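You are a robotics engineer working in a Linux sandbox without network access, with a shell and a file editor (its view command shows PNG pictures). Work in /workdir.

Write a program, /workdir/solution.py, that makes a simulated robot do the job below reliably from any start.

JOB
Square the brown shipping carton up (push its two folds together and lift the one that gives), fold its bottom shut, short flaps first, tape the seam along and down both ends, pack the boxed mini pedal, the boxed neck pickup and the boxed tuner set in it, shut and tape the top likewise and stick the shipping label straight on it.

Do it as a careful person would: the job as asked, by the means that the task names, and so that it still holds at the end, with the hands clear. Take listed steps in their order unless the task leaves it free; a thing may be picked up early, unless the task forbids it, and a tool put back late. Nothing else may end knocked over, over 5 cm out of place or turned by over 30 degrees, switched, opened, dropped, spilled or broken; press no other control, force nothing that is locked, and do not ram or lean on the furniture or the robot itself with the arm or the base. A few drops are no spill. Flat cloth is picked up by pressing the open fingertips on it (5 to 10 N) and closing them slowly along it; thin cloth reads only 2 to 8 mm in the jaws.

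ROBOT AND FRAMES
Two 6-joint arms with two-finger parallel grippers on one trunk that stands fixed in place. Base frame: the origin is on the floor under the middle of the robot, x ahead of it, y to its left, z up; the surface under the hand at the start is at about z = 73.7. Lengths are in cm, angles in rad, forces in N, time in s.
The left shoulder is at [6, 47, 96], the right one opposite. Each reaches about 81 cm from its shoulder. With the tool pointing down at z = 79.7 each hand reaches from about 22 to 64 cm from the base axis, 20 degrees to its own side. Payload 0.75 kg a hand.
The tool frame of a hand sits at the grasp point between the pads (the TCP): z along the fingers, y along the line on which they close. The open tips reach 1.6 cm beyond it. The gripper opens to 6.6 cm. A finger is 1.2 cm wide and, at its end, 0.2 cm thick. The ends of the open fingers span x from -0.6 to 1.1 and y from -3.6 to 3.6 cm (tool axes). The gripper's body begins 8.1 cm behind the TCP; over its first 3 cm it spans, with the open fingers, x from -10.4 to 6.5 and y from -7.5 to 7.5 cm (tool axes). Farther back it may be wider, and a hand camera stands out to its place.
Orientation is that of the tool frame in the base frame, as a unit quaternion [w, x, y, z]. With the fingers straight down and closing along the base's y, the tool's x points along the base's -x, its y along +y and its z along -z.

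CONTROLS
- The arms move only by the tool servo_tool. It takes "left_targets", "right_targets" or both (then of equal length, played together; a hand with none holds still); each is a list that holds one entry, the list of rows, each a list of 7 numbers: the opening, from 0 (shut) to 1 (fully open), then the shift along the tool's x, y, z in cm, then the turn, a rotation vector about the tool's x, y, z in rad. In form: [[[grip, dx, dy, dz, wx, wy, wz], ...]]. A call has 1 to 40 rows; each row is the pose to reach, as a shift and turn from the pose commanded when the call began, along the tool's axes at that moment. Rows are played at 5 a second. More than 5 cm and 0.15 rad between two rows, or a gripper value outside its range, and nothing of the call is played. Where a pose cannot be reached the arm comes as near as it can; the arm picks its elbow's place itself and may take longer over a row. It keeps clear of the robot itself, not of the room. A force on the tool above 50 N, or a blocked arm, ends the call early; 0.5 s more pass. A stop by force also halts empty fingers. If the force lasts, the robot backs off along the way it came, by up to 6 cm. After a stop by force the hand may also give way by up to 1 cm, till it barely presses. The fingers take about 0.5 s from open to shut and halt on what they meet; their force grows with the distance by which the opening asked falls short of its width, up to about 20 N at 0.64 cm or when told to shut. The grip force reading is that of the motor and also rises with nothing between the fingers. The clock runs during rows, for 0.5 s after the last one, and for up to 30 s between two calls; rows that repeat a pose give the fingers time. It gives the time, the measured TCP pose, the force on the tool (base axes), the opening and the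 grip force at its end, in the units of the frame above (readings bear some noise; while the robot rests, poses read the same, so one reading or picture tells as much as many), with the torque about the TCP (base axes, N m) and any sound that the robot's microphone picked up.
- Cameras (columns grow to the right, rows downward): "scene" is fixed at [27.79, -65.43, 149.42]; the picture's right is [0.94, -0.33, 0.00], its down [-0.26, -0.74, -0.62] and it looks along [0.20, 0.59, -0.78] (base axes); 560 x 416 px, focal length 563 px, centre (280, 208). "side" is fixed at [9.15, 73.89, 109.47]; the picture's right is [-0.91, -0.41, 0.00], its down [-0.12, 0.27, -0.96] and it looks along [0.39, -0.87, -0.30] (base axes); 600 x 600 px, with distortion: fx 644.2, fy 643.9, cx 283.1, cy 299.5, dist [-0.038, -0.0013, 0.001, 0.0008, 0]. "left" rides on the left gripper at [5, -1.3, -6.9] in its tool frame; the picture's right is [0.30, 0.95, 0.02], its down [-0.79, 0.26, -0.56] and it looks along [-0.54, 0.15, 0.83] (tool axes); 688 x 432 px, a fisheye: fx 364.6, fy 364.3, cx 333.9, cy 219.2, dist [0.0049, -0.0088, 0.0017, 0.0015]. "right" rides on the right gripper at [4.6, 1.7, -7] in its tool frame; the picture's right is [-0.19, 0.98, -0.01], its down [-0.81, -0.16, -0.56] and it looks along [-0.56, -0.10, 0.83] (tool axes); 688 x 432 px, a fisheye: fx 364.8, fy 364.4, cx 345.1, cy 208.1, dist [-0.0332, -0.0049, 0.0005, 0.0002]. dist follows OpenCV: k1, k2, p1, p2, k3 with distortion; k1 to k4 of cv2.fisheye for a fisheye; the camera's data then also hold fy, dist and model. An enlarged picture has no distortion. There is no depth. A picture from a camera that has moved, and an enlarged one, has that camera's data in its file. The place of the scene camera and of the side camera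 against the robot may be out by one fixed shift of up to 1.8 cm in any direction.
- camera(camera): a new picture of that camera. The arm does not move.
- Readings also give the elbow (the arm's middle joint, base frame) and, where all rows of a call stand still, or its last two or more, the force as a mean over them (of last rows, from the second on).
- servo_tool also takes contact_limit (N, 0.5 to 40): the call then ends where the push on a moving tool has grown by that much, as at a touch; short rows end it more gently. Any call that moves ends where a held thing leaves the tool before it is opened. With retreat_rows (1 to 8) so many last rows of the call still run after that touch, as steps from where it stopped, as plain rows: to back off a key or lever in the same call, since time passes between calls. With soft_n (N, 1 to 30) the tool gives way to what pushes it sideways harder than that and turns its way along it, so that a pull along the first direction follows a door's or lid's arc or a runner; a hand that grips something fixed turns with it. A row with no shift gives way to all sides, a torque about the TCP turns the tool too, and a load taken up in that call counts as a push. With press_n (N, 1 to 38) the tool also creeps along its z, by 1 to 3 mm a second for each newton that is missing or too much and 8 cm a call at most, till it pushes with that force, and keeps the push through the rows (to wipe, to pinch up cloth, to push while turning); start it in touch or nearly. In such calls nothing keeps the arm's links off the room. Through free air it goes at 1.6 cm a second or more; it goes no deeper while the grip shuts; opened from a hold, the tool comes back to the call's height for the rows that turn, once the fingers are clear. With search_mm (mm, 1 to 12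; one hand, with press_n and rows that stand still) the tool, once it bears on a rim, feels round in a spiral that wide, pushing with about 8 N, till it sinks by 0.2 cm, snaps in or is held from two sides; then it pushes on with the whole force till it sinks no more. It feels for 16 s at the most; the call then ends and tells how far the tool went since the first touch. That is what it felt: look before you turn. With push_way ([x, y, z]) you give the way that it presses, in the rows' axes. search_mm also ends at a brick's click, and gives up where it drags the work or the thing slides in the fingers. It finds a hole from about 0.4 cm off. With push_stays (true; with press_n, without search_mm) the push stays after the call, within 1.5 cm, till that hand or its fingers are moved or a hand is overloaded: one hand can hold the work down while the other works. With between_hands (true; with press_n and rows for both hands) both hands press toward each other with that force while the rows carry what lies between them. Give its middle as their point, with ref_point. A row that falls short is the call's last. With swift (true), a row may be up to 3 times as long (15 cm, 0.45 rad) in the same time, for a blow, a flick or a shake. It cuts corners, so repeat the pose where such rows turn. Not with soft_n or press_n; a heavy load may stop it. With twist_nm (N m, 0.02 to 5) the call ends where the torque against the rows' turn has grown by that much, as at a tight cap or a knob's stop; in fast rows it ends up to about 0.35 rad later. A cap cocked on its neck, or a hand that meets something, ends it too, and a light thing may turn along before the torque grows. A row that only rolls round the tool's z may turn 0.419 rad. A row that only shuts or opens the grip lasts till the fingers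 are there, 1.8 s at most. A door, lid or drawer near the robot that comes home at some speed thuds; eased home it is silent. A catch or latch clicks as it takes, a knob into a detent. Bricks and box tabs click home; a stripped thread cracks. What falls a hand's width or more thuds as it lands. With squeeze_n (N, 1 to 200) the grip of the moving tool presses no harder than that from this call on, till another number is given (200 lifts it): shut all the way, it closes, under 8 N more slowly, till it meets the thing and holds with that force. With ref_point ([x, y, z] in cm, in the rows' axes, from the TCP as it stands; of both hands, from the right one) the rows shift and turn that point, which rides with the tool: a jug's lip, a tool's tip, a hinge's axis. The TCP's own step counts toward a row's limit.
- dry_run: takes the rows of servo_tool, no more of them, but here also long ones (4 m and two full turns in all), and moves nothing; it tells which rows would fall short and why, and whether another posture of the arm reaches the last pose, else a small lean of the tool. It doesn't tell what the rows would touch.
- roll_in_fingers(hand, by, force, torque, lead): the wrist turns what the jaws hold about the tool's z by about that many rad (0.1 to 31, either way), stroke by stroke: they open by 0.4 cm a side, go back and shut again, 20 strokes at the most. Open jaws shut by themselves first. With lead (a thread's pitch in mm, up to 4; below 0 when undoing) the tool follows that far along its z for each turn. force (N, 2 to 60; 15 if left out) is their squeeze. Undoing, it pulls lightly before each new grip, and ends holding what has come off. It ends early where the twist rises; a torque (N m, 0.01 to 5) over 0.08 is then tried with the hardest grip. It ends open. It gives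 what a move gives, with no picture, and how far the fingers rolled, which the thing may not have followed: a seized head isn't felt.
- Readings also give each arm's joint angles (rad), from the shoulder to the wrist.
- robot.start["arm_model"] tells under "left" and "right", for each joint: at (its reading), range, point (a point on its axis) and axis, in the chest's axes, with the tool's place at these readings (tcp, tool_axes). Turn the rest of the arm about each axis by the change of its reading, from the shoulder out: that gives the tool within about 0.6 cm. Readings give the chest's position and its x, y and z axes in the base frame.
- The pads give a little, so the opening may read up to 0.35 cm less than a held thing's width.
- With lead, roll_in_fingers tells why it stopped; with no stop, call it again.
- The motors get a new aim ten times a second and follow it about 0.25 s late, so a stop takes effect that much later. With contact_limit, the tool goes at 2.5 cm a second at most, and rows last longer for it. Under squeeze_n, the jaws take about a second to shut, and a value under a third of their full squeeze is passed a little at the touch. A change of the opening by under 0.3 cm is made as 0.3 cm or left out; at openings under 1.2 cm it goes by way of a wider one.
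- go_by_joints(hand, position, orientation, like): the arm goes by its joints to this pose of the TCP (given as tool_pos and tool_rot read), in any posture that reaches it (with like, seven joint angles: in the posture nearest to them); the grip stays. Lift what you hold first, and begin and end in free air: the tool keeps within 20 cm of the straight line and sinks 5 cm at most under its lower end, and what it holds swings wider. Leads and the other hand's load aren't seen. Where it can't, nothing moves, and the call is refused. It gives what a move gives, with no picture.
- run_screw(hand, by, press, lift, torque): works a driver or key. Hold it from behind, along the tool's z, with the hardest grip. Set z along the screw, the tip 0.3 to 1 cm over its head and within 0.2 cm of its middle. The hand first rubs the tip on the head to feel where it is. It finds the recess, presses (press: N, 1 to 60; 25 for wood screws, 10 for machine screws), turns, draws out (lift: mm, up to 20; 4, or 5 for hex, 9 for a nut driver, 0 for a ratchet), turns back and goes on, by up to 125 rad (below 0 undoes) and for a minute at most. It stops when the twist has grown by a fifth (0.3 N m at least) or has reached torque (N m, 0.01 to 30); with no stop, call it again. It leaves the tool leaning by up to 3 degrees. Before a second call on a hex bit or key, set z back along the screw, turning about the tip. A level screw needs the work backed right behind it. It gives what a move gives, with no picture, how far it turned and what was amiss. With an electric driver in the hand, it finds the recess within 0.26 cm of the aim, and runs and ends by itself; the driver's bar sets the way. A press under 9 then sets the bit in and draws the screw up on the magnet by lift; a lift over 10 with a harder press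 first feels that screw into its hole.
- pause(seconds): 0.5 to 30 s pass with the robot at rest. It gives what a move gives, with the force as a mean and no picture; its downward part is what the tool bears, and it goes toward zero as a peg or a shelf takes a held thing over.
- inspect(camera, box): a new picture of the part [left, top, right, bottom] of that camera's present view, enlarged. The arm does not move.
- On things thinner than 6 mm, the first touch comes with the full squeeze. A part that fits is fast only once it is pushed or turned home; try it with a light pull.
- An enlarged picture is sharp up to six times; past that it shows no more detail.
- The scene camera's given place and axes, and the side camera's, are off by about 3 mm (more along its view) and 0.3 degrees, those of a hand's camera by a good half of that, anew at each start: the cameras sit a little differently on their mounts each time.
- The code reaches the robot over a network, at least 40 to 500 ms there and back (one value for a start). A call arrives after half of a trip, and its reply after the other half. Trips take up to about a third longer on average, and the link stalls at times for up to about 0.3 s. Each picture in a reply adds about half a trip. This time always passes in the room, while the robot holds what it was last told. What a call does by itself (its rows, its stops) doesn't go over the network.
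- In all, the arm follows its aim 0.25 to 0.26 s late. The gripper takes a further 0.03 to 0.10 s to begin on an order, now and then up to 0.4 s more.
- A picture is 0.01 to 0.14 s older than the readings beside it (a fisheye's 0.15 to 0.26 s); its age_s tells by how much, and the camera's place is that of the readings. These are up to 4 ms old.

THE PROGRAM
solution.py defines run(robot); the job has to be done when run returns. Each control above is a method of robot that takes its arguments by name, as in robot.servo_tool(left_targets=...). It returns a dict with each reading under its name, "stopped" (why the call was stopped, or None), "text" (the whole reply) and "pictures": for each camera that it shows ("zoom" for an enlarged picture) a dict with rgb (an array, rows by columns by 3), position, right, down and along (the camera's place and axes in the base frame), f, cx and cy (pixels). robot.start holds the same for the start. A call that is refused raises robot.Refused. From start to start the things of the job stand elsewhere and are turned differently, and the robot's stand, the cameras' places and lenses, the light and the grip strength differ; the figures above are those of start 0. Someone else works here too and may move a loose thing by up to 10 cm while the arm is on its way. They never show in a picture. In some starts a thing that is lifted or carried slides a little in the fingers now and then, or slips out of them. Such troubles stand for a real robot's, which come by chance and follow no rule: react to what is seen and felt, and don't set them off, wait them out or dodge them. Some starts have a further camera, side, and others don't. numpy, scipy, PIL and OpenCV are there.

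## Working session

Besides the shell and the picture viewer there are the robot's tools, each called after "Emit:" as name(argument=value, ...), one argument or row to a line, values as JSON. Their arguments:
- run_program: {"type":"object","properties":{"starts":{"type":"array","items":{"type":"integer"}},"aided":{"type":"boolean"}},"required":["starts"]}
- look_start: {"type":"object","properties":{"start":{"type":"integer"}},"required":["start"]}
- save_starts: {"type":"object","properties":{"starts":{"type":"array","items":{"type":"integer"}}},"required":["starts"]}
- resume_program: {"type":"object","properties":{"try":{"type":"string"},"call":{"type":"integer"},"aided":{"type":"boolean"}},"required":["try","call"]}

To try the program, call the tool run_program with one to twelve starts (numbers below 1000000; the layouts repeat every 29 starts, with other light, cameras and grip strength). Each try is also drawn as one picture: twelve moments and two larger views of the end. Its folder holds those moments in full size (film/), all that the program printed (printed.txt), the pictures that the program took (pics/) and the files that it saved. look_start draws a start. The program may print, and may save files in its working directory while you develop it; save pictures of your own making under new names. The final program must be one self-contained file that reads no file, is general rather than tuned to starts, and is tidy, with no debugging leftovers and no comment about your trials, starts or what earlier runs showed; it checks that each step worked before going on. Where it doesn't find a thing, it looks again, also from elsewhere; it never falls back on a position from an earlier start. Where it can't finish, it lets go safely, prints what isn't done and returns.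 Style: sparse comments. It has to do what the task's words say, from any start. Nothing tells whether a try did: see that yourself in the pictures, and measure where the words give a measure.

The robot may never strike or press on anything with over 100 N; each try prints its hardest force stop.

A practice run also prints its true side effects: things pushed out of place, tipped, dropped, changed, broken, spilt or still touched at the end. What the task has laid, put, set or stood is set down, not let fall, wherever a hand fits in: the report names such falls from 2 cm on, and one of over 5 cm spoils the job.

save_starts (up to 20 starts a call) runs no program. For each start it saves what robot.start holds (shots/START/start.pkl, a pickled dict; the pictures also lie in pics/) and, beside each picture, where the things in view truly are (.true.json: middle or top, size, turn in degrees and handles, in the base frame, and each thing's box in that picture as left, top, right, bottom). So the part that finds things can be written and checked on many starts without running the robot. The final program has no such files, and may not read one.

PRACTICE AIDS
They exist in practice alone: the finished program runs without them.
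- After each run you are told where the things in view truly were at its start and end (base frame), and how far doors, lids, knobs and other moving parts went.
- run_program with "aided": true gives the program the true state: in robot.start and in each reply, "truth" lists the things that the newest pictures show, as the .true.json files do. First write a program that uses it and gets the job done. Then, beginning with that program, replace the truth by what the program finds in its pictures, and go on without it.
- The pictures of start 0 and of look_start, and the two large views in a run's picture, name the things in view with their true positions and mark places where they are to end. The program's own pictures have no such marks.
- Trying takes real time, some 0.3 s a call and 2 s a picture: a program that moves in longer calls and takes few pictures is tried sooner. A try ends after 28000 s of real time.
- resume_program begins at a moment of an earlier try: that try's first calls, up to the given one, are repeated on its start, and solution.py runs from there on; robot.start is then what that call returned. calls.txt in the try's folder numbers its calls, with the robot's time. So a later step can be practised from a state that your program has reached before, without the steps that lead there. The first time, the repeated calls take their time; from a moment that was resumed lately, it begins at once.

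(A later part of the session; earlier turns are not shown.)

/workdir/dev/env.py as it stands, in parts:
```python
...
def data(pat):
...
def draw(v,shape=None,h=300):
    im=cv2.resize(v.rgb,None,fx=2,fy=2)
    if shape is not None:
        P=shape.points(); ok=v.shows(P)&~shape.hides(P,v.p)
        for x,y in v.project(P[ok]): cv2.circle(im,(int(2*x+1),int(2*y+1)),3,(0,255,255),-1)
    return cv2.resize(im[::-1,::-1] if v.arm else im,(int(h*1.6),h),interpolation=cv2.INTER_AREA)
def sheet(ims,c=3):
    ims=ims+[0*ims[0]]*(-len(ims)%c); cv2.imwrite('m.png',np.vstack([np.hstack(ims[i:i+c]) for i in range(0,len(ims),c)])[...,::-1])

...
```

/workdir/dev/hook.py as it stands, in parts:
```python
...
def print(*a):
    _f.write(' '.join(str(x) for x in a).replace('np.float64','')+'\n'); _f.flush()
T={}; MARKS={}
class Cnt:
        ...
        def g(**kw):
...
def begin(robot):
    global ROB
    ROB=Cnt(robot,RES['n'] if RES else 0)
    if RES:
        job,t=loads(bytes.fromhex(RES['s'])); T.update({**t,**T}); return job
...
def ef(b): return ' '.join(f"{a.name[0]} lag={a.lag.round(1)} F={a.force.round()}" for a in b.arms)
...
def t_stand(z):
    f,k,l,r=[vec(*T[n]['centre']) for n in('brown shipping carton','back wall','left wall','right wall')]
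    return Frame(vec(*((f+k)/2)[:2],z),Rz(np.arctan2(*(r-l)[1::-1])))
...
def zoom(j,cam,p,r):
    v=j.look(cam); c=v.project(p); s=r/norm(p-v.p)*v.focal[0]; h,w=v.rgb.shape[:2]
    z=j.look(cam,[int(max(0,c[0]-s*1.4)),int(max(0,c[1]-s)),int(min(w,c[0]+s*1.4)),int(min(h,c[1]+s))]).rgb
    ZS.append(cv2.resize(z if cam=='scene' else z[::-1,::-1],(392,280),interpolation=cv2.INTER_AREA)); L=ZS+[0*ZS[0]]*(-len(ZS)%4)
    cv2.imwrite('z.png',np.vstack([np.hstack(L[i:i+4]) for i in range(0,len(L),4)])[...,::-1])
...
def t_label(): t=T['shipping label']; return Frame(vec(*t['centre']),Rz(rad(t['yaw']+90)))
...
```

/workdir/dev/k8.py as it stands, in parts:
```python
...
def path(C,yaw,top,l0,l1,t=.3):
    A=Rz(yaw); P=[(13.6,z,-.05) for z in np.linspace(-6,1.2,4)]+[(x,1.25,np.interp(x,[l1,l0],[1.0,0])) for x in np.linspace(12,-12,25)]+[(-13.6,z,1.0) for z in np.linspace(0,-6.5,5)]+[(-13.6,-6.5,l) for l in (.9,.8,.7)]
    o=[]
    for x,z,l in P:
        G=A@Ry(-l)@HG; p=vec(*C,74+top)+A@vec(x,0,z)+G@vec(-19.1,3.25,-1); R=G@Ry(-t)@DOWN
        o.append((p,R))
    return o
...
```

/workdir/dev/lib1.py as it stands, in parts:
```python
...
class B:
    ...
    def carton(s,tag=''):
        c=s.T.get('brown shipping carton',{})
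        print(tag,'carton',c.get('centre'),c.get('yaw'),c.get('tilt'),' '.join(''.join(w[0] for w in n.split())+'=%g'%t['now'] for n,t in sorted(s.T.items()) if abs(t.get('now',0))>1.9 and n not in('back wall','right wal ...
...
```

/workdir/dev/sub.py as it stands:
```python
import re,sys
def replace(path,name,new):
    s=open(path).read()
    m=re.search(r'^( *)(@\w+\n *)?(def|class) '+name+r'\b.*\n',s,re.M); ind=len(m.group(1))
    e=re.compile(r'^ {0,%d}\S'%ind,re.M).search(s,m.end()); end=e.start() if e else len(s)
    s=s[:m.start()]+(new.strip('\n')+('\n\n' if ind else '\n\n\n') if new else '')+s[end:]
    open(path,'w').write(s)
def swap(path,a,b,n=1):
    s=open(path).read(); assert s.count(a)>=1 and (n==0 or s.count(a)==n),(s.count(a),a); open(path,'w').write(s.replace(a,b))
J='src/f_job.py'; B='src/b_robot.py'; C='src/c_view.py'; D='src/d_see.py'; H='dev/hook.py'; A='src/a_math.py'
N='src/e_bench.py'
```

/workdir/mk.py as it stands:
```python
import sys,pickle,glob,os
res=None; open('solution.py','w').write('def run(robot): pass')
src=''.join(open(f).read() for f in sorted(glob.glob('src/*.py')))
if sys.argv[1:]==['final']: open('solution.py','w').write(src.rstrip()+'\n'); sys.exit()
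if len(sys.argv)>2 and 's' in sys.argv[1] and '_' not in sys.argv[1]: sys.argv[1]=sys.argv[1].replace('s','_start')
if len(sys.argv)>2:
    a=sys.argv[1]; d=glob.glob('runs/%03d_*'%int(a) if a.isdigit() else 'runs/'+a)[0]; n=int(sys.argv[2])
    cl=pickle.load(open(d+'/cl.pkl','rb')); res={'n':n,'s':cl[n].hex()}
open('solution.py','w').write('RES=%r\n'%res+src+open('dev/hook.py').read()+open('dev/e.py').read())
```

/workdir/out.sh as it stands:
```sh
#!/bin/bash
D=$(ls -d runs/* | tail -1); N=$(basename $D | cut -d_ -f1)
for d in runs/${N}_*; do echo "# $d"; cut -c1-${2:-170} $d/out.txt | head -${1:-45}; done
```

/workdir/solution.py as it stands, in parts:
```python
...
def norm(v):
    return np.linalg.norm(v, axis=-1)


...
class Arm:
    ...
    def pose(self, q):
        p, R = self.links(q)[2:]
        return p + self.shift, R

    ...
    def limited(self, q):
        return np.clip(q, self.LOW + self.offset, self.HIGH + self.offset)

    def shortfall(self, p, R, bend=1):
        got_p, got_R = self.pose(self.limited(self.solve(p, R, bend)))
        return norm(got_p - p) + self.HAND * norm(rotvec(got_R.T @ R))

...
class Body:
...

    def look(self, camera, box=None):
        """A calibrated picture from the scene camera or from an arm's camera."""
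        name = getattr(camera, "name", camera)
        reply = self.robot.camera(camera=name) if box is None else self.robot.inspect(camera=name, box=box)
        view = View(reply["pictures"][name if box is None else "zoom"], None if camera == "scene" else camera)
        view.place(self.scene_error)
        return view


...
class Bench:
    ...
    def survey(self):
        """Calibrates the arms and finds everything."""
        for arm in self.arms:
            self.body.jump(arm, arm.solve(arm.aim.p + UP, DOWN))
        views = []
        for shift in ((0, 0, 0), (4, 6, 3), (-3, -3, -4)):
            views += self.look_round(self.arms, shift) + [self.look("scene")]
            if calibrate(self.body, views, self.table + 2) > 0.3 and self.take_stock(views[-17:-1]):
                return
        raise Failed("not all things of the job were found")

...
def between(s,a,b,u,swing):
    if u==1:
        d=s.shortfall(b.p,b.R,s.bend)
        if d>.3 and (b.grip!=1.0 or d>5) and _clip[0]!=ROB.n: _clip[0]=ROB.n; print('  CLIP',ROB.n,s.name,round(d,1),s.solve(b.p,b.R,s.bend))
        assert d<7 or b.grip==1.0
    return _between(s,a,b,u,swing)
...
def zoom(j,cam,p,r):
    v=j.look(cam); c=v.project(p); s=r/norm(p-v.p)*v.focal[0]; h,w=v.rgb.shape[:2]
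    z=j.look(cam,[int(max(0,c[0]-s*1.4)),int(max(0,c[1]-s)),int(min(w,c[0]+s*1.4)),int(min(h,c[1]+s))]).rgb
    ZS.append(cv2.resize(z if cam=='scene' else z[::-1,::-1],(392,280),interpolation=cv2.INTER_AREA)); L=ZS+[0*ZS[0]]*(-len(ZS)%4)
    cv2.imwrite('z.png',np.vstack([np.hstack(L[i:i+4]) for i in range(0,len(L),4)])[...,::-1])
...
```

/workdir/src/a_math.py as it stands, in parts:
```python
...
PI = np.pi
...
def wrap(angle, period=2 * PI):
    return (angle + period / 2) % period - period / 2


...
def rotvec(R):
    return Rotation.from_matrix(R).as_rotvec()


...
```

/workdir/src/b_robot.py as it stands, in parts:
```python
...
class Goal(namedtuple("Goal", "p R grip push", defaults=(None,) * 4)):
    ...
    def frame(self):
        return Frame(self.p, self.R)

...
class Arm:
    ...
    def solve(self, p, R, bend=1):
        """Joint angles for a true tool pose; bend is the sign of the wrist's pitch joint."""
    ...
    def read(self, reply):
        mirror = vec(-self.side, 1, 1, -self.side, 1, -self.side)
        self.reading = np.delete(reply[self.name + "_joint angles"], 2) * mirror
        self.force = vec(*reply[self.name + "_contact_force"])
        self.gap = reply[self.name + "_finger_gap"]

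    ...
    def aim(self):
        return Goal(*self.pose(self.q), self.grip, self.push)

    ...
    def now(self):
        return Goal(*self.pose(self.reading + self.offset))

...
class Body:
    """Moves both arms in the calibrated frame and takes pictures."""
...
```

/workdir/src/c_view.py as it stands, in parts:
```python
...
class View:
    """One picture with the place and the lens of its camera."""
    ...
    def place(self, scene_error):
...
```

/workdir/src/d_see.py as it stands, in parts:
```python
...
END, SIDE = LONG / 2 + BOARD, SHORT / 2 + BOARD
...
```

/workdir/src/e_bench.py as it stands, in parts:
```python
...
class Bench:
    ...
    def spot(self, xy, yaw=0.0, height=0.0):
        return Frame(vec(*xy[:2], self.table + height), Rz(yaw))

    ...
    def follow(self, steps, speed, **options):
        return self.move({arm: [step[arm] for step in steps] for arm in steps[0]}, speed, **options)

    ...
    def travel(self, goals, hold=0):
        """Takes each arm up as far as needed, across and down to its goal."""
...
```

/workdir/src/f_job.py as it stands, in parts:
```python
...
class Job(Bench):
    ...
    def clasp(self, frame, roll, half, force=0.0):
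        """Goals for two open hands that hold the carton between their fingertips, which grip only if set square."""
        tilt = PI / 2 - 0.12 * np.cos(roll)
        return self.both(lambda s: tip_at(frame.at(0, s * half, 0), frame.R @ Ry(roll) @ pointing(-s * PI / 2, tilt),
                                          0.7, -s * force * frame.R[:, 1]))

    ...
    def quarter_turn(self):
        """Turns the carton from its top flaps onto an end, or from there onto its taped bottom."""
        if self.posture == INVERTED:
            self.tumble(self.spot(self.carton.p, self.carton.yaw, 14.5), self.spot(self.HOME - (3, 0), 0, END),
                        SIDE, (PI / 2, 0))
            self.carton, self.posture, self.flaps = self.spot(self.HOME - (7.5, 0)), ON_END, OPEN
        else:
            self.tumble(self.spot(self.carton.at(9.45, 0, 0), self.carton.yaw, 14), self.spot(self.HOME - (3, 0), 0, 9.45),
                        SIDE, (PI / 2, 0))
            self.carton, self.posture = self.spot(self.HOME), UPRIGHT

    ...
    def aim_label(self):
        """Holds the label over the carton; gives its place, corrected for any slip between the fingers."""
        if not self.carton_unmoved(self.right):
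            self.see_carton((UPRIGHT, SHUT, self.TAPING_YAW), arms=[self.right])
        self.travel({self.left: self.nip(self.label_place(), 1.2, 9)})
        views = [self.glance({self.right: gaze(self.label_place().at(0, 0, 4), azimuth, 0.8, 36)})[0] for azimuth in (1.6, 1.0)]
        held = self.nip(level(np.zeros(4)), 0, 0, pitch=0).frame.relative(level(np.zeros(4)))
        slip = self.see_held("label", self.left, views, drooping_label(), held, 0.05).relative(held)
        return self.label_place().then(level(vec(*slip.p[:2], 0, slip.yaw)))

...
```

```bash
cd /workdir && sed -n '/mark folding the bottom/,/mark turning/p' runs/146_start68/out.txt | cut -c1-220; sed -n '344,350p' runs/146_start68/calls.txt | cut -c1-260;  sed -n '/mark folding the bottom/,/mark taping the bottom/p' runs/146_start58/out.txt | cut -c1-220; grep "  table" runs/146*/out.txt | cut -c1-60; cat > dev/t.py <<'EOF'
exec(open('dev/env.py').read())
ims=[]
for k,d in list(data('146_start68/*shut'))[:2]: ims+=[draw(d['views'][1])]
for k,d in list(data('146_start58/*ends'))[:1]: ims+=[draw(d['views'][0])]
sheet(ims)
EOF
python3 dev/t.py
```

```text
== mark folding the bottom shut 162 t 330.0
 see gun 164 [0.41, 0.41] [ 0.3 -0.4 -0.3] 1.1
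 confirm [0.4] [0.1 0.  0. ] -0.9
 grip 175 rise -0.18 pad [-5.14 -2.16 -2.7 ] 2.16
 held [0.41] [-0.1 -0.   0.1] [ 0.    0.04 -0.01]
   roller err [0.07 0.61 0.44] piv 0.59 pad -2.8
 see unmoved True 0.42 0.42
 track [0.62] [-0.4  0.3]
 held [0.41] [-0.2  0.1  0.3] [-0.07  0.08 -0.05]
   roller err [0.43 0.68 0.62] piv 0.67 pad -2.9
 track [0.36] [-0.4  0.4]
 held [0.43] [ 0.  -0.  -0.2] [ 0.03 -0.01 -0.01]
   roller err [0.38 0.75 0.7 ] piv 0.66 pad -3.1
 track [0.34] [-0.3  0.4]
 tape 0.1 -0.1 -0.0r 0.1r 0.2r -0.2 0.1 0.3r -1.0 0.3 0.4 0.2 0.1r 0.0r -0.0r 0.1 -0.1 0.0 -0.2 0.3rS 0.1r -0.1 -0.0r 0.1 -0.0 0.2 -0.1r 0.1r -0.0 -0.0S -0.1
 see inv 253 [0.28] [41.1 -6.7] -0.38 [90. 90. 90. 90.] 1.9 ([90, 90, 90, 90], '[ 0.2 -0.4  0. ] -0.3')
 taped False [] []
 see gun 255 [0.37, 0.37] [ 0.1 -0.4 -0.2] 0.7
 confirm [0.42] [ 0.2  0.  -0. ] -0.6
 grip 266 rise -0.20 pad [-5.25 -1.98 -2.82] 2.16
 held [0.41] [-0.2  0.1  0. ] [ 0.03  0.02 -0.01]
   roller err [0.08 0.59 0.58] piv 0.57 pad -2.9
 see unmoved True 0.34 0.32
 track [0.41] [-0.2  0.3]
 held [0.43] [-0.4  0.2 -0.1] [-0.01  0.01 -0.08]
   roller err [0.45 0.6  0.64] piv 0.58 pad -3.3
 track [0.36] [-0.4  0.5]
 held [0.38] [-0.2 -0.6 -0.4] [ 0.   -0.06  0.12]
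   roller err [0.33 0.58 0.75] piv 0.52 pad -3.3
 track [0.32] [-0.3  0.4]
 tape 0.1 -0.2 -0.1r 0.1r 0.1r -0.1 0.1 0.3r 0.0r 0.1r 0.2r -0.0r -0.1 0.0 -0.0 0.3 0.0r -0.1 0.1r -0.1 -0.1 0.4r 0.1r 0.1r -0.1 -0.1S -0.1
 see inv 340 [0.28] [41.2 -6.5] -0.37 [90. 90. 90. 90.] 2.0 ([90, 90, 90, 90], '[ 0.3 -0.5  0. ] 0.1')
 taped True [] [(5.1), (6.2)]
== mark taping the bottom 343 t 705.7
  STOP 346 6 (right hand): the force on the tool passed its limit at 50 N (the re
 see end 358 [0.21, 0.11] [33.9 -6. ] -0.02 [10.  3.  0. -0.] -0.8 ([0, 0, 0, 1], '[-5.  -0.1  0. ] 88.9')
 see up 370 [0.25, 0.17] [39.7 -6.3] -0.01 [ 1.  3. -0.  2.] -1.7 ([1, 0, 0, 1], '[ 0.1 -0.4  0. ] -0.1')
== mark turning the carton over 370 t 770.9
344 707.2 s servo_tool
345 713.4 s servo_tool
346 715.3 s servo_tool
347 716.2 s go_by_joints
348 717.1 s go_by_joints
349 722.1 s servo_tool
350 723.4 s servo_tool
== mark folding the bottom shut 161 t 360.0
 see gun 163 [0.38, 0.12] [ 0.6 -0.3 -0.1] 1.2
 confirm [0.38] [ 0.  -0.   0.2] -0.5
 grip 171 rise 0.56 pad [-5.38 -1.87 -2.86] 2.16
 held [0.43] [-0.3  0.2  0.4] [ 0.07  0.05 -0.04]
   roller err [0.28 0.81 0.22] piv 0.60 pad -3.0
 see unmoved True 0.3 0.3
 track [0.68] [ 0.4 -0.1]
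 held [0.41] [-0.1 -0.1  0.1] [-0.05  0.01 -0.04]
   roller err [0.63 0.56 0.19] piv 0.61 pad -3.0
 track [0.26] [-0.3 -0. ]
 held [0.38] [-0.3 -1.1 -0.7] [-0.06 -0.13  0.17]
   roller err [0.46 0.3  0.26] piv 0.48 pad -2.9
 track [0.2] [-0.2 -0.1]
 tape 0.1 -0.4 -0.1r 0.1r 0.1r 0.1 0.1 0.4r -0.0r 0.0r -0.0r 0.1r -0.2 -0.1 0.0 0.2r -0.2r 0.0 -0.1 0.0 -0.0 0.1r 0.1r 0.0r -0.3 -0.0S 0.0
 see inv 245 [0.21] [41.8 -4.9] -0.43 [90. 90. 90. 90.] 1.6 ([90, 90, 90, 90], '[0.4 0.2 0. ] -0.7')
 taped True [] [(4.1), (6.1)]
== mark taping the bottom 248 t 562.3
runs/146_start58/out.txt:  table -0.17 [ 0.2 -0.2  0.2] 0.1 
runs/146_start60/out.txt:  table 0.21 [-0.4 -0.3  0. ] -0.6 
runs/146_start61/out.txt:  table 0.05 [-0. -0.  0.] -0.1 [-0
runs/146_start65/out.txt:  table -0.08 [ 0.1 -0.3  0.1] -0.4
runs/146_start66/out.txt:  table -0.08 [-0. -0.  0.] 0.5 [ 0
runs/146_start68/out.txt:  table -0.15 [ 0.  -0.5 -0. ] -0.5
runs/146_start70/out.txt:  table -0.22 [ 0.  -0.2  0.1] 0.1 
runs/146_start71/out.txt:  table 0.08 [-0.1  0.2  0. ] 0.0 [
runs/146_start72/out.txt:  table -0.26 [-0.2 -0.1  0.1] -0.2
runs/146_start73/out.txt:  table -0.08 [-0.  -0.2 -0. ] -0.1
```

View /workdir/m.png

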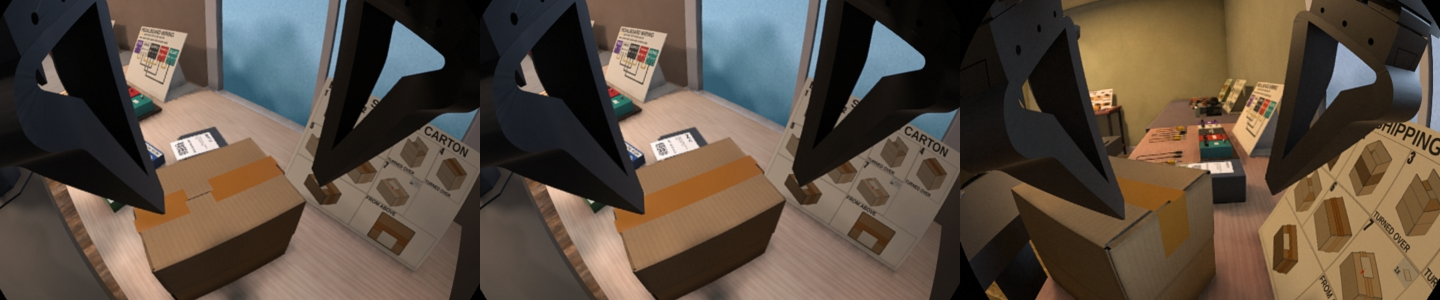

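```bash
cd /workdir && cat > dev/e.py <<'EOF'
_n=Body.note
def note(s,r):
    ok=_n(s,r)
    if not ok: print(r['text'][:900]); print(s.right.reading, s.right.now.p, s.right.now.R[:,2], s.left.reading)
    return ok
Body.note=note
def run(robot):
    j=begin(robot); print(j.right.q,j.right.now.p)
    f=j.spot(j.carton.p, j.carton.yaw, 14.5); g=j.clasp(f,PI/2,SIDE+3); print(j.right.solve(*g[j.right].frame),g[j.right].p)
    j.travel(g); print(ef(j.body)); zoom(j,'scene',j.right.now.p,25)
EOF
python3 mk.py 146s68 343
```

```text
(no output)
```

Emit:
resume_program(
  try="146_start68",
  call=343,
  aided=true,
)

```text
start 68: the program ran to its end; ended at 714 s after 4 calls; force stops 0; side effects: ship label is still touched; picture: runs/147_start68/film.png
truly, at the start (base frame, cm): brown shipping carton middle [46.4, -7.3, 74.9], turned -100.0 degrees; boxed mini pedal middle [39.8, 25.4, 76.8], turned -89.0 degrees; brown shipping carton inside top [42.0, -6.5, 83.6], turned -100.0 degrees; boxed neck pickup middle [41.9, 10.1, 76.5], turned -179.0 degrees; boxed tuner set middle [28.4, 6.4, 76.6], turned -16.0 degrees; shipping label middle [55.7, 15.3, 82.3], turned -115.0 degrees; brown shipping carton front bottom flap middle [37.2, -5.6, 74.9], turned to 0.0 degrees (shut 90.0, open 0.0); brown shipping carton left bottom flap middle [38.2, -2.2, 75.6], turned to 0.0 degrees (shut 90.0, open 0.0); brown shipping carton back bottom flap middle [34.1, -22.3, 75.9], turned to 0.0 degrees (shut 90.0, open 0.0); brown shipping carton left wall middle [47.0, -3.8, 75.6], turned to 2.0 degrees (shut 90.0, open 0.0); brown shipping carton right bottom flap middle [33.8, -25.8, 75.2], turned to -0.0 degrees (shut 90.0, open 0.0); brown shipping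 carton back wall middle [43.3, -24.0, 75.9], turned to 178.0 degrees (shut 90.0, open 0.0); brown shipping carton right wall middle [42.7, -27.5, 75.2], turned to 2.0 degrees (shut 90.0, open 0.0); label feeder middle [58.1, 14.2, 78.5], turned -115.0 degrees; brown shipping carton left top flap middle [55.9, -5.5, 75.6], turned to 0.0 degrees (shut 90.0, open 0.0); brown shipping carton front top flap middle [55.6, -9.0, 74.9], turned to 0.0 degrees (shut 90.0, open 0.0)
truly, at the end (base frame, cm): brown shipping carton middle [37.5, -14.0, 88.4], turned -21.0 degrees; boxed mini pedal middle [39.8, 25.4, 76.8], turned -89.0 degrees; brown shipping carton inside top [40.6, -5.9, 92.9], turned -21.0 degrees; boxed neck pickup middle [48.0, 28.3, 76.5], turned 91.0 degrees; boxed tuner set middle [32.0, 24.5, 76.6], turned -89.0 degrees; shipping label middle [55.7, 15.3, 82.3], turned -115.0 degrees; brown shipping carton back wall middle [44.3, 2.0, 88.4], turned to 92.3 degrees (shut 90.0, open 0.0); brown shipping carton back bottom flap middle [42.8, -2.1, 93.4], turned to 90.3 degrees (shut 90.0, open 0.0); brown shipping carton front bottom flap middle [39.1, -10.0, 93.4], turned to 90.3 degrees (shut 90.0, open 0.0); brown shipping carton front top flap middle [37.5, -14.0, 79.0], turned to 0.7 degrees (shut 90.0, open 0.0); brown shipping carton back top flap middle [44.3, 1.9, 79.0], turned to 1.3 degrees (shut 90.0, open 0.0); brown shipping carton right bottom flap middle [48.3, -8.7, 93.1], turned to 90.1 degrees (shut 90.0, open 0.0); brown shipping carton left bottom flap middle [33.5, -3.3, 93.1], turned to 90.0 degrees (shut 90.0, open 0.0); brown shipping carton right wall middle [52.3, -10.4, 88.4], turned to 87.7 degrees (shut 90.0, open 0.0);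 brown shipping carton left wall middle [29.6, -1.6, 88.4], turned to 87.7 degrees (shut 90.0, open 0.0); label feeder middle [58.1, 14.2, 78.5], turned -115.0 degrees
truly, parts that move: brown shipping carton front bottom flap turns from 90 (shut) to 0 (open) degrees: 0 at the start, -1.7 to 90.3 on the way, 90.3 at the end; brown shipping carton left bottom flap turns from 90 (shut) to 0 (open) degrees: 0 at the start, 0 to 147.8 on the way, 90 at the end; brown shipping carton back bottom flap turns from 90 (shut) to 0 (open) degrees: 0 at the start, 0 to 90.3 on the way, 90.3 at the end; brown shipping carton left wall turns from 90 (shut) to 0 (open) degrees: 2 at the start, 2 to 135 on the way, 87.7 at the end; brown shipping carton right bottom flap turns from 90 (shut) to 0 (open) degrees: -0 at the start, -0 to 148.6 on the way, 90.1 at the end; brown shipping carton back wall turns from 90 (shut) to 0 (open) degrees: 178 at the start, 45 to 178 on the way, 92.3 at the end; brown shipping carton right wall turns from 90 (shut) to 0 (open) degrees: 2 at the start, 2 to 135 on the way, 87.7 at the end; brown shipping carton left top flap turns from 90 (shut) to 0 (open) degrees: 0 at the start, 0 to 0 on the way, 0 at the end
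```

```bash
cd /workdir && ./out.sh 30 400
```

```text
# runs/147_start68
[ 0.26  0.9   0.35  0.58  1.85 -1.42] [ 56.09 -22.8  102.33]
[ 0.38  0.53  2.43  2.31  1.44 -1.43] [ 36.34 -19.03  89.05]
l lag=[ 0.  -0.1 -0.8] F=[-14.   7.  10.] r lag=[-0.3  0.   0.1] F=[-3. -2.  5.]
```

```bash
cd /workdir && cat > dev/e.py <<'EOF'
_n=Body.note
def note(s,r):
    ok=_n(s,r)
    if not ok: print(r['stopped']); print(s.right.reading, s.right.now.p, s.right.now.R[:,2], s.left.reading)
    return ok
Body.note=note
def run(robot):
    j=begin(robot)
    f=j.spot(j.carton.p, j.carton.yaw, 14.5); g=j.clasp(f,PI/2,SIDE+3); print(g[j.left].R,g[j.left].p,j.label.p,j.table)
    j.travel(g); print(ef(j.body)); zoom(j,'scene',j.right.now.p,15); zoom(j,'scene',j.label.p,15)
    j.follow([j.clasp(f,PI/2,SIDE+gap,force) for gap,force in ((0.3,0),(0,7))],6.0); print(ef(j.body)); zoom(j,'scene',j.right.now.p,25); zoom(j,'scene',j.label.p,15)
EOF
python3 mk.py 146s68 343
```

```text
(no output)
```

Emit:
resume_program(
  try="146_start68",
  call=343,
  aided=true,
)

```text
start 68: the program ran to its end; ended at 718 s after 11 calls; force stops 0; side effects: ship box is still touched; ship box back is still touched; picture: runs/148_start68/film.png
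truly, at the start (base frame, cm): brown shipping carton middle [46.4, -7.3, 74.9], turned -100.0 degrees; boxed mini pedal middle [39.8, 25.4, 76.8], turned -89.0 degrees; brown shipping carton inside top [42.0, -6.5, 83.6], turned -100.0 degrees; boxed neck pickup middle [41.9, 10.1, 76.5], turned -179.0 degrees; boxed tuner set middle [28.4, 6.4, 76.6], turned -16.0 degrees; shipping label middle [55.7, 15.3, 82.3], turned -115.0 degrees; brown shipping carton front bottom flap middle [37.2, -5.6, 74.9], turned to 0.0 degrees (shut 90.0, open 0.0); brown shipping carton left bottom flap middle [38.2, -2.2, 75.6], turned to 0.0 degrees (shut 90.0, open 0.0); brown shipping carton back bottom flap middle [34.1, -22.3, 75.9], turned to 0.0 degrees (shut 90.0, open 0.0); brown shipping carton left wall middle [47.0, -3.8, 75.6], turned to 2.0 degrees (shut 90.0, open 0.0); brown shipping carton right bottom flap middle [33.8, -25.8, 75.2], turned to -0.0 degrees (shut 90.0, open 0.0); brown shipping carton back wall middle [43.3, -24.0, 75.9], turned to 178.0 degrees (shut 90.0, open 0.0); brown shipping carton right wall middle [42.7, -27.5, 75.2], turned to 2.0 degrees (shut 90.0, open 0.0); label feeder middle [58.1, 14.2, 78.5], turned -115.0 degrees; brown shipping carton left top flap middle [55.9, -5.5, 75.6], turned to 0.0 degrees (shut 90.0, open 0.0); brown shipping carton front top flap middle [55.6, -9.0, 74.9], turned to 0.0 degrees (shut 90.0, open 0.0)
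truly, at the end (base frame, cm): brown shipping carton middle [37.7, -14.1, 88.4], turned -20.0 degrees; boxed mini pedal middle [39.8, 25.4, 76.8], turned -89.0 degrees; brown shipping carton inside top [40.7, -6.0, 92.9], turned -20.0 degrees; boxed neck pickup middle [48.0, 28.3, 76.5], turned 91.0 degrees; boxed tuner set middle [32.0, 24.5, 76.6], turned -89.0 degrees; shipping label middle [55.7, 15.3, 82.3], turned -115.0 degrees; brown shipping carton back wall middle [44.3, 1.9, 88.4], turned to 92.3 degrees (shut 90.0, open 0.0); brown shipping carton back bottom flap middle [42.8, -2.1, 93.5], turned to 90.3 degrees (shut 90.0, open 0.0); brown shipping carton front bottom flap middle [39.2, -10.1, 93.5], turned to 90.2 degrees (shut 90.0, open 0.0); brown shipping carton front top flap middle [37.7, -14.1, 79.1], turned to 0.7 degrees (shut 90.0, open 0.0); brown shipping carton back top flap middle [44.3, 1.8, 79.0], turned to 1.0 degrees (shut 90.0, open 0.0); brown shipping carton right bottom flap middle [48.4, -8.7, 93.1], turned to 90.0 degrees (shut 90.0, open 0.0); brown shipping carton left bottom flap middle [33.6, -3.5, 93.1], turned to 90.0 degrees (shut 90.0, open 0.0); brown shipping carton right wall middle [52.4, -10.4, 88.4], turned to 87.7 degrees (shut 90.0, open 0.0); brown shipping carton left wall middle [29.6, -1.8, 88.4], turned to 87.7 degrees (shut 90.0, open 0.0); brown shipping carton left top flap middle [29.6, -1.9, 79.4], turned to 0.0 degrees (shut 90.0, open 0.0)
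truly, parts that move: brown shipping carton front bottom flap turns from 90 (shut) to 0 (open) degrees: 0 at the start, 0 to 90.3 on the way, 90.2 at the end; brown shipping carton left bottom flap turns from 90 (shut) to 0 (open) degrees: 0 at the start, 0 to 90 on the way, 90 at the end; brown shipping carton back bottom flap turns from 90 (shut) to 0 (open) degrees: 0 at the start, 0 to 90.3 on the way, 90.3 at the end; brown shipping carton left wall turns from 90 (shut) to 0 (open) degrees: 2 at the start, 2 to 87.7 on the way, 87.7 at the end; brown shipping carton right bottom flap turns from 90 (shut) to 0 (open) degrees: -0 at the start, -0 to 90.1 on the way, 90 at the end; brown shipping carton back wall turns from 90 (shut) to 0 (open) degrees: 178 at the start, 92.3 to 178 on the way, 92.3 at the end; brown shipping carton right wall turns from 90 (shut) to 0 (open) degrees: 2 at the start, 2 to 87.7 on the way, 87.7 at the end; brown shipping carton left top flap turns from 90 (shut) to 0 (open) degrees: 0 at the start, 0 to 0 on the way, 0 at the end
```

```bash
cd /workdir && ./out.sh 30 400; cp $(ls -d runs/* | tail -1)/z.png m.png
```

```text
# runs/148_start68
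[[-0.93  0.   -0.36]
 [ 0.36  0.   -0.93]
 [-0.   -1.   -0.  ]] [46.04  6.09 89.05] [55.86 14.98 82.1 ] 74.54504479886764
l lag=[ 0.  -0.1 -0.8] F=[-14.   8.  10.] r lag=[-0.3  0.   0.1] F=[-4. -2.  6.]
l lag=[-0.2  0.1 -0.7] F=[4. 8. 4.] r lag=[ 0.  -0.1  0. ] F=[ -9. -13.   7.]
```

View /workdir/m.png

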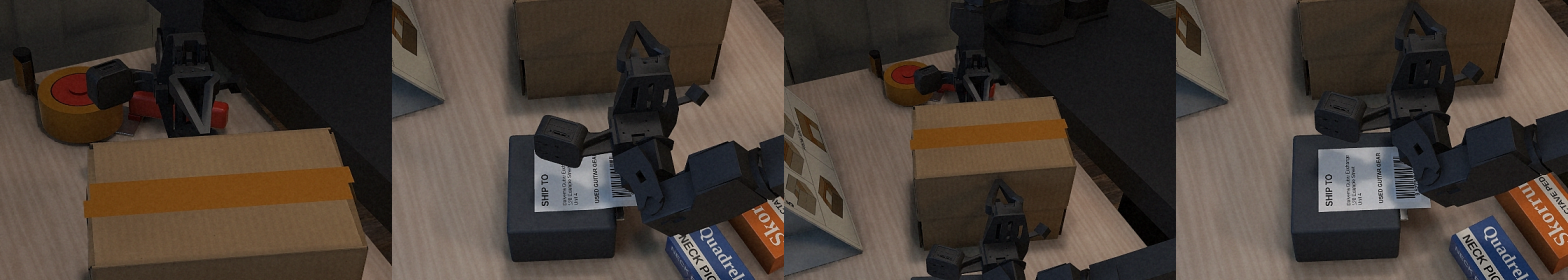

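```bash
cd /workdir && cat > dev/e.py <<'EOF'
_n=Body.note
def note(s,r):
    ok=_n(s,r)
    if not ok: print(r['stopped']); print(s.right.reading, s.right.now.p, s.right.now.R[:,2], s.left.reading,ef(s))
    return ok
Body.note=note
def run(robot):
    j=begin(robot)
    try: j.quarter_turn()
    except Failed as e: print(e)
EOF
python3 mk.py 146s68 343
```

```text
(no output)
```

Emit:
resume_program(
  try="146_start68",
  call=343,
  aided=true,
)

```text
start 68: the program ran to its end; ended at 723 s after 6 calls; force stops 0; side effects: none; picture: runs/149_start68/film.png
truly, at the start (base frame, cm): brown shipping carton middle [46.4, -7.3, 74.9], turned -100.0 degrees; boxed mini pedal middle [39.8, 25.4, 76.8], turned -89.0 degrees; brown shipping carton inside top [42.0, -6.5, 83.6], turned -100.0 degrees; boxed neck pickup middle [41.9, 10.1, 76.5], turned -179.0 degrees; boxed tuner set middle [28.4, 6.4, 76.6], turned -16.0 degrees; shipping label middle [55.7, 15.3, 82.3], turned -115.0 degrees; brown shipping carton front bottom flap middle [37.2, -5.6, 74.9], turned to 0.0 degrees (shut 90.0, open 0.0); brown shipping carton left bottom flap middle [38.2, -2.2, 75.6], turned to 0.0 degrees (shut 90.0, open 0.0); brown shipping carton back bottom flap middle [34.1, -22.3, 75.9], turned to 0.0 degrees (shut 90.0, open 0.0); brown shipping carton left wall middle [47.0, -3.8, 75.6], turned to 2.0 degrees (shut 90.0, open 0.0); brown shipping carton right bottom flap middle [33.8, -25.8, 75.2], turned to -0.0 degrees (shut 90.0, open 0.0); brown shipping carton back wall middle [43.3, -24.0, 75.9], turned to 178.0 degrees (shut 90.0, open 0.0); brown shipping carton right wall middle [42.7, -27.5, 75.2], turned to 2.0 degrees (shut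 90.0, open 0.0); label feeder middle [58.1, 14.2, 78.5], turned -115.0 degrees; brown shipping carton left top flap middle [55.9, -5.5, 75.6], turned to 0.0 degrees (shut 90.0, open 0.0); brown shipping carton front top flap middle [55.6, -9.0, 74.9], turned to 0.0 degrees (shut 90.0, open 0.0)
truly, at the end (base frame, cm): brown shipping carton middle [38.8, -14.5, 87.1], turned 89.0 degrees; boxed mini pedal middle [39.8, 25.4, 76.8], turned -89.0 degrees; boxed neck pickup middle [48.0, 28.3, 76.5], turned 91.0 degrees; boxed tuner set middle [32.0, 24.5, 76.6], turned -89.0 degrees; shipping label middle [55.7, 15.3, 82.3], turned -115.0 degrees; brown shipping carton back wall middle [39.0, 2.8, 87.1], turned to 92.3 degrees (shut 90.0, open 0.0); brown shipping carton front bottom flap middle [33.8, -10.2, 86.9], turned to 90.2 degrees (shut 90.0, open 0.0); brown shipping carton back bottom flap middle [33.9, -1.4, 87.3], turned to 90.3 degrees (shut 90.0, open 0.0); brown shipping carton front top flap middle [48.1, -14.6, 87.1], turned to 0.7 degrees (shut 90.0, open 0.0); brown shipping carton back top flap middle [48.4, 2.7, 87.1], turned to 0.2 degrees (shut 90.0, open 0.0); brown shipping carton right bottom flap middle [34.2, -5.3, 95.0], turned to 90.0 degrees (shut 90.0, open 0.0); brown shipping carton left bottom flap middle [34.2, -6.3, 79.2], turned to 90.0 degrees (shut 90.0, open 0.0); brown shipping carton right wall middle [38.9, -5.4, 99.3], turned to 87.7 degrees (shut 90.0, open 0.0); brown shipping carton left wall middle [38.9, -6.3, 74.9], turned to 87.7 degrees (shut 90.0, open 0.0); brown shipping carton left top flap middle [47.9, -6.5, 75.0], turned to 0.5 degrees (shut 90.0, open 0.0); brown shipping carton right top flap middle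 [47.9, -5.5, 99.3], turned to -0.0 degrees (shut 90.0, open 0.0)
truly, parts that move: brown shipping carton front bottom flap turns from 90 (shut) to 0 (open) degrees: 0 at the start, 0 to 90.3 on the way, 90.2 at the end; brown shipping carton left bottom flap turns from 90 (shut) to 0 (open) degrees: 0 at the start, 0 to 90 on the way, 90 at the end; brown shipping carton back bottom flap turns from 90 (shut) to 0 (open) degrees: 0 at the start, 0 to 90.3 on the way, 90.3 at the end; brown shipping carton left wall turns from 90 (shut) to 0 (open) degrees: 2 at the start, 2 to 87.7 on the way, 87.7 at the end; brown shipping carton right bottom flap turns from 90 (shut) to 0 (open) degrees: -0 at the start, -0 to 90.1 on the way, 90 at the end; brown shipping carton back wall turns from 90 (shut) to 0 (open) degrees: 178 at the start, 92.3 to 178 on the way, 92.3 at the end; brown shipping carton right wall turns from 90 (shut) to 0 (open) degrees: 2 at the start, 2 to 87.7 on the way, 87.7 at the end; brown shipping carton left top flap turns from 90 (shut) to 0 (open) degrees: 0 at the start, 0 to 0.5 on the way, 0.5 at the end
```

```bash
cd /workdir && ./out.sh 30 500; tail -9 $(ls -d runs/* | tail -1)/calls.txt; sed -n '341,353p' runs/146_start68/calls.txt
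```

```text
# runs/149_start68
341 705.7 s servo_tool
342 705.9 s camera
343 706.2 s camera
344 707.2 s servo_tool
345 713.4 s servo_tool
346 715.3 s servo_tool
347 720.0 s servo_tool
348 721.3 s servo_tool
349 723.3 s servo_tool
341 705.7 s servo_tool
342 705.9 s camera
343 706.2 s camera
344 707.2 s servo_tool
345 713.4 s servo_tool
346 715.3 s servo_tool
347 716.2 s go_by_joints
348 717.1 s go_by_joints
349 722.1 s servo_tool
350 723.4 s servo_tool
351 725.3 s servo_tool
352 727.2 s servo_tool
353 733.1 s servo_tool
```

```bash
cd /workdir && python3 - <<'EOF'
exec(open('dev/sub.py').read())
swap(J,"0.7, -s * force * frame.R[:, 1]))","0.6, -s * force * frame.R[:, 1]))")
swap(J,"self.carton.yaw, 14.5), self.spot(self.HOME - (3, 0), 0, END),","self.carton.yaw, 15.7), self.spot(self.HOME - (4.2, 0), 0, END),")
EOF
cat > dev/t.py <<'EOF'
exec(open('dev/env.py').read())
from multiprocessing import Pool
def one(f):
    (k,d),=data(f[5:-4]); a=d['arms'][0]; c=d['prior']['carton']; t=t_stand(0); l=t_label()
    out=open(os.path.dirname(f)+'/out.txt').read().split('\n'); held=[x for x in out if x.startswith(' held')][-1]
    return k,'carton err %.1f'%np.degrees(wrap(c.yaw-t.yaw,PI)),'label-believed carton %.1f'%np.degrees(wrap(l.yaw-c.yaw,PI)),T['shipping label']['tilt'],'hand lag %.1f'%np.degrees(rotvec(a.now.R@a.aim.R.T)[2]),'nip %.1f'%(np.arctan2(*a.aim.R[1::-1,2])-c.yaw),held[-22:],out[-2][-5:]
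for r in Pool(8).map(one,sorted(glob.glob('runs/14[06]*/d_*heldlabel.pkl'))): print(*r)
EOF
python3 dev/t.py
```

```text
140s30 530_heldlabel carton err -0.1 label-believed carton -0.7 33 hand lag 0.0 nip 0.0 4] [-0.03  0.02  0.  ]  -0.8
140s33 642_heldlabel carton err -0.1 label-believed carton -3.5 31 hand lag 0.2 nip -0.6 1] [-0.05  0.05  0.01]  -0.9
140s34 614_heldlabel carton err -0.0 label-believed carton 0.6 32 hand lag -0.3 nip 0.0 2] [-0.04 -0.02  0.02]  -0.2
140s35 553_heldlabel carton err -0.2 label-believed carton -0.3 32 hand lag -0.4 nip -0.2 2] [-0.05 -0.    0.01]  -1.4
140s38 520_heldlabel carton err -0.1 label-believed carton -2.3 33 hand lag -0.2 nip -0.1 2] [-0.04  0.03  0.01]  -1.5
140s40 607_heldlabel carton err -0.4 label-believed carton -1.8 33 hand lag -0.2 nip 0.0 3] [-0.03  0.03  0.02]  -0.2
140s46 604_heldlabel carton err 0.1 label-believed carton -4.1 30 hand lag -0.2 nip -0.8 4] [-0.04  0.05 -0.01]  -2.1
140s48 584_heldlabel carton err 0.1 label-believed carton -1.3 33 hand lag -0.4 nip 0.0  ] [-0.04  0.01  0.01]  -1.9
140s75 577_heldlabel carton err 0.4 label-believed carton -1.8 30 hand lag -0.0 nip -0.8 2] [-0.05 -0.01 -0.01]  -2.5
146s58 538_heldlabel carton err -0.1 label-believed carton -1.9 33 hand lag -0.1 nip -0.0 2] [-0.04  0.02  0.01]  -1.7
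146s60 546_heldlabel carton err -0.6 label-believed carton -0.7 33 hand lag -0.2 nip -0.1 1] [-0.05 -0.    0.02]  -1.3
146s61 561_heldlabel carton err 0.2 label-believed carton -1.7 33 hand lag -0.1 nip -0.2  ] [-0.05  0.01  0.02]  -2.4
146s65 540_heldlabel carton err -0.0 label-believed carton -0.5 33 hand lag -0.2 nip 0.0 2] [-0.04  0.01  0.01]  -2.3
146s66 521_heldlabel carton err -0.2 label-believed carton -1.6 33 hand lag -0.0 nip -0.0 2] [-0.04  0.03  0.01] ] 0.5
146s68 638_heldlabel carton err 0.0 label-believed carton 0.3 33 hand lag -0.4 nip 0.0 4] [-0.03  0.   -0.  ] ] 0.5
146s70 525_heldlabel carton err 0.0 label-believed carton -3.5 32 hand lag -0.3 nip -0.3 6] [-0.04  0.04  0.02]  -2.4
146s71 596_heldlabel carton err -0.1 label-believed carton -3.2 33 hand lag -0.2 nip -0.1  ] [-0.04  0.03  0.03]  -3.2
146s72 542_heldlabel carton err 0.3 label-believed carton -1.1 33 hand lag -0.2 nip -0.0 2] [-0.03  0.03  0.02] ] 0.0
146s73 541_heldlabel carton err 0.1 label-believed carton -1.6 33 hand lag -0.1 nip -0.0 1] [-0.03  0.01  0.02]  -1.4
```

```bash
cd /workdir && python3 - <<'EOF'
exec(open('dev/sub.py').read())
swap(J,"slip.yaw)))","slip.yaw + 0.02)))")
swap(J,'"""Holds the label over the carton; gives its place, corrected for any slip between the fingers."""','"""Holds the label over the carton; gives where to aim, since it slips in the fingers and turns as it is laid."""')
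s=open(B).read(); i=s.index('    def look(self, camera, box=None):')
open(B,'w').write(s[:i]+'''    def look(self, arm=None):
        """A calibrated picture from an arm's camera, or else from the scene camera."""
        name = arm.name if arm else "scene"
        view = View(self.robot.camera(camera=name)["pictures"][name], arm)
        view.place(self.scene_error)
        return view


''')
swap(N,'self.look("scene")','self.look()')
swap(H,"v=j.look(cam); c=","v=j.look(None if cam=='scene' else cam); c=")
swap(H,"z=j.look(cam,[int(max(0,c[0]-s*1.4)),int(max(0,c[1]-s)),int(min(w,c[0]+s*1.4)),int(min(h,c[1]+s))]).rgb","z=ROB.inspect(camera=getattr(cam,'name',cam),box=[int(max(0,c[0]-s*1.4)),int(max(0,c[1]-s)),int(min(w,c[0]+s*1.4)),int(min(h,c[1]+s))])['pictures']['zoom']['rgb']")
EOF
sed -n 108,200p src/c_view.py; sed -n 286,300p src/f_job.py; grep -n '"scene"' src/*.py; python3 mk.py final; python3 - <<'EOF'
import ast,re,collections
s=open('/workdir/solution.py').read(); t=ast.parse(s)
names=[n.name for n in ast.walk(t) if isinstance(n,(ast.FunctionDef,ast.ClassDef))]+[x.id for n in ast.walk(t) if isinstance(n,ast.Assign) for y in n.targets for x in ast.walk(y) if isinstance(x,ast.Name)]+[x.attr for n in ast.walk(t) if isinstance(n,ast.Assign) for y in n.targets for x in ast.walk(y) if isinstance(x,ast.Attribute)]
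print([n for n in set(names) if len(re.findall(r'\b'+n+r'\b',s))<2]); print(max(map(len,s.split('\n'))), sum(len(l)>125 for l in s.split('\n')))
EOF
```

```text
    pixels = np.concatenate([view.rgb[::3, ::3].reshape(-1, 3) for view in views])
    return pixels[pixels.min(1) >= np.percentile(pixels.min(1), 99.7)].mean(0)


def level_grid(xs, ys, z):
    x, y = np.meshgrid(xs, ys, indexing="ij")
    return np.stack([x, y, np.full_like(x, z)], -1)


def features(view, z):
    """The clearest marks on the bench as a picture shows it from above: their places and their codes."""
    sift, found = cv2.SIFT_create(1800, contrastThreshold=0.015), []
    for y in range(-56, 70, 28):
        grid = level_grid(np.arange(18, 85, 0.1), np.arange(y - 16, y + 16, 0.1), z)
        grey, shown = view.sample(grid, cv2.cvtColor(view.rgb, cv2.COLOR_RGB2GRAY))
        keys, codes = sift.detectAndCompute(grey, np.uint8(shown & (abs(grid[..., 1] - y) < 14)))
        found += [(key.response, grid[0, 0] + 0.1 * vec(*key.pt[::-1], 0), codes[k]) for k, key in enumerate(keys)]
    found = sorted(found, key=lambda mark: -mark[0])[:1800]
    return np.reshape([mark[1] for mark in found], (-1, 3)), np.array([mark[2] for mark in found])


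def matched_rays(views, z):
    """Pairs of rays from different pictures to the same feature of the bench."""
    found, pairs = [], []
    for view in views:
        places, codes = features(view, z)
        found.append((places, codes, unit(places - view.p) @ view.R))
    for i, (places_i, codes_i, rays_i) in enumerate(found):
        for j, (places_j, codes_j, rays_j) in enumerate(found[:i]):
            if min(len(places_i), len(places_j)) < 10 or norm(views[i].p - views[j].p) < 4:
                continue
            good = [a for a, b in cv2.BFMatcher().knnMatch(codes_i, codes_j, 2)
                    if a.distance < 0.72 * b.distance and norm(places_i[a.queryIdx] - places_j[a.trainIdx]) < 12]
            if len(good) > 5:
                pairs += [(i, j, rays_i[m.queryIdx], rays_j[m.trainIdx]) for m in good[::1 + len(good) // 80]]
    return pairs


def calibrate(body, views, z):
    """Bundle adjustment for the joints' offsets and the cameras' true places; gives the share of rays that meet."""
    pairs = matched_rays(views, z)
    if len(pairs) < 200:
        return 0.0
    first, second, rays_a, rays_b = map(np.array, zip(*pairs))
    arm_spread = [0.012, 0.008, 0.008, 0.05, 0.04, 0.04] + [0.8] * 3 + [0.12] * 3 + [0.002] * 3
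    spread = np.r_[arm_spread * 2, [1.0] * 3, [0.004] * 3, ([0.04] * 3 + [0.002] * 3) * len(views)]

    def cameras(x):
        for arm, e in zip(body.arms, x[:30].reshape(2, 15)):
            arm.q = arm.q + e[:6] - arm.offset
            arm.offset, arm.shift, arm.mount = e[:6], e[6:9], e[9:]
        body.scene_error = x[30:36]
        for view, e in zip(views, x[36:].reshape(-1, 6)):
            view.place(body.scene_error)
            if view.arm:
                view.p, view.R = view.p + e[:3], rot(e[3:]) @ view.R
        return np.array([v.p for v in views]), np.array([v.R for v in views])

    def misses(a, b, base):
        return (np.cross(a, b) * base).sum(1) / np.hypot(norm(np.cross(a, base)), norm(np.cross(b, base))) / 0.002

    def tool_errors():
        usual = [arm.solve(vec(40, 12 * arm.side, 85), DOWN) for arm in body.arms]
        return sum(arm.pose(q)[0] - arm.links(q - arm.offset)[2] for arm, q in zip(body.arms, usual)) / 0.2

    x, index = np.zeros(len(spread)), np.arange(len(first))[:, None]
    for turn in range(18):
        ps, Rs = cameras(x)
        anchor = tool_errors()
        chain, anchor_slope = np.eye(6 * len(views), len(x), 36), np.zeros((3, len(x)))
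        chain[np.repeat([v.arm is None for v in views], 6)] = 0
        for k in range(36):
            moved_p, moved_R = cameras(x + 1e-5 * np.eye(len(x))[k])
            chain[:, k] = np.c_[moved_p - ps, rotvec(moved_R @ Rs.transpose(0, 2, 1))].ravel() / 1e-5
            anchor_slope[:, k] = (tool_errors() - anchor) / 1e-5
        a, b = np.einsum("nij,nj->ni", Rs[first], rays_a), np.einsum("nij,nj->ni", Rs[second], rays_b)
        base = ps[first] - ps[second]
        miss, slope = misses(a, b, base), np.zeros((len(a), len(views), 6))
        for k, e in enumerate(1e-5 * np.eye(3)):
            shifted = misses(a, b, base + e) - miss
            slope[index, np.c_[first, second], k] = np.c_[shifted, -shifted]
            slope[index, np.c_[first, second], k + 3] = np.c_[misses(a + np.cross(e, a), b, base) - miss,
                                                              misses(a, b + np.cross(e, b), base) - miss]
        slope = slope.reshape(len(a), -1) @ chain / 1e-5
        weight = (1 + (miss / max(1.5, 30 * 0.7**turn))**2)**-2
        x = x - np.linalg.solve((slope.T * weight) @ slope + anchor_slope.T @ anchor_slope + np.diag(spread**-2.0),
                                slope.T @ (weight * miss) + anchor_slope.T @ anchor + x / spread**2)
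    cameras(x)
    return np.mean(np.abs(miss) < 1.5)



        def cost(place):
            x, y = np.concatenate([self.between(self.carton, place, u).local(others) for u in (0.33, 0.66, 1)]).T[:2]
            fingers = np.minimum(4 - np.abs(x), 27 - np.abs(y + 8.5))
            board = np.minimum(15 - np.abs(x), 22 - np.abs(y + 8.5))
            return place.p[0] + 0.3 * place.p[1] + 15 * abs(place.yaw) + np.maximum(fingers, board).clip(0).sum()

        return min((self.spot((x, y), yaw) for x in range(36, 44, 2) for y in range(-12, 4)
                    for yaw in (-0.15, 0, 0.15)), key=cost)

    def drag(self, flat, target):
        """Presses both hands on the flat carton and slides it."""
        def press(u, z, force):
            places = self.both(lambda s: self.between(flat, target, u).at(0, 9 * s, z - 0.2 * s))
            return {arm: tip_at(p, arm.upright(p), 0.0, -force * UP) for arm, p in places.items()}
src/b_robot.py:266:        name = arm.name if arm else "scene"
['run', 'shortfall']
130 6
```

```bash
cd /workdir && python3 - <<'EOF'
exec(open('dev/sub.py').read())
replace(B,'shortfall','')
swap(H,"d=s.shortfall(b.p,b.R,s.bend)","gp,gR=s.pose(s.limited(s.solve(b.p,b.R,s.bend))); d=norm(gp-b.p)+20*norm(rotvec(gR.T@b.R))")
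EOF
echo "run=go" > dev/e.py; python3 mk.py final; awk 'length>120{print FILENAME":"FNR": "length}' src/*.py | tr '\n' ' '; python3 -c "import ast;ast.parse(open('/workdir/solution.py').read())"; wc solution.py
```

```text
src/d_see.py:47: 122 src/d_see.py:85: 126 src/d_see.py:263: 125 src/d_see.py:269: 128 src/e_bench.py:29: 121 src/e_bench.py:94: 122 src/e_bench.py:172: 124 src/e_bench.py:180: 122 src/e_bench.py:185: 123 src/f_job.py:87: 126 src/f_job.py:97: 121 src/f_job.py:141: 121 src/f_job.py:156: 122 src/f_job.py:174: 122 src/f_job.py:176: 121 src/f_job.py:227: 130 src/f_job.py:277: 124 src/f_job.py:380: 123 src/f_job.py:405: 122 src/f_job.py:431: 123 src/f_job.py:476: 124 src/f_job.py:497: 121 src/f_job.py:524: 123 src/f_job.py:538: 121 src/f_job.py:676: 128 src/f_job.py:714: 121 src/f_job.py:823: 121 src/f_job.py:827: 128 src/f_job.py:836: 125  1936 11617 96472 solution.py
```

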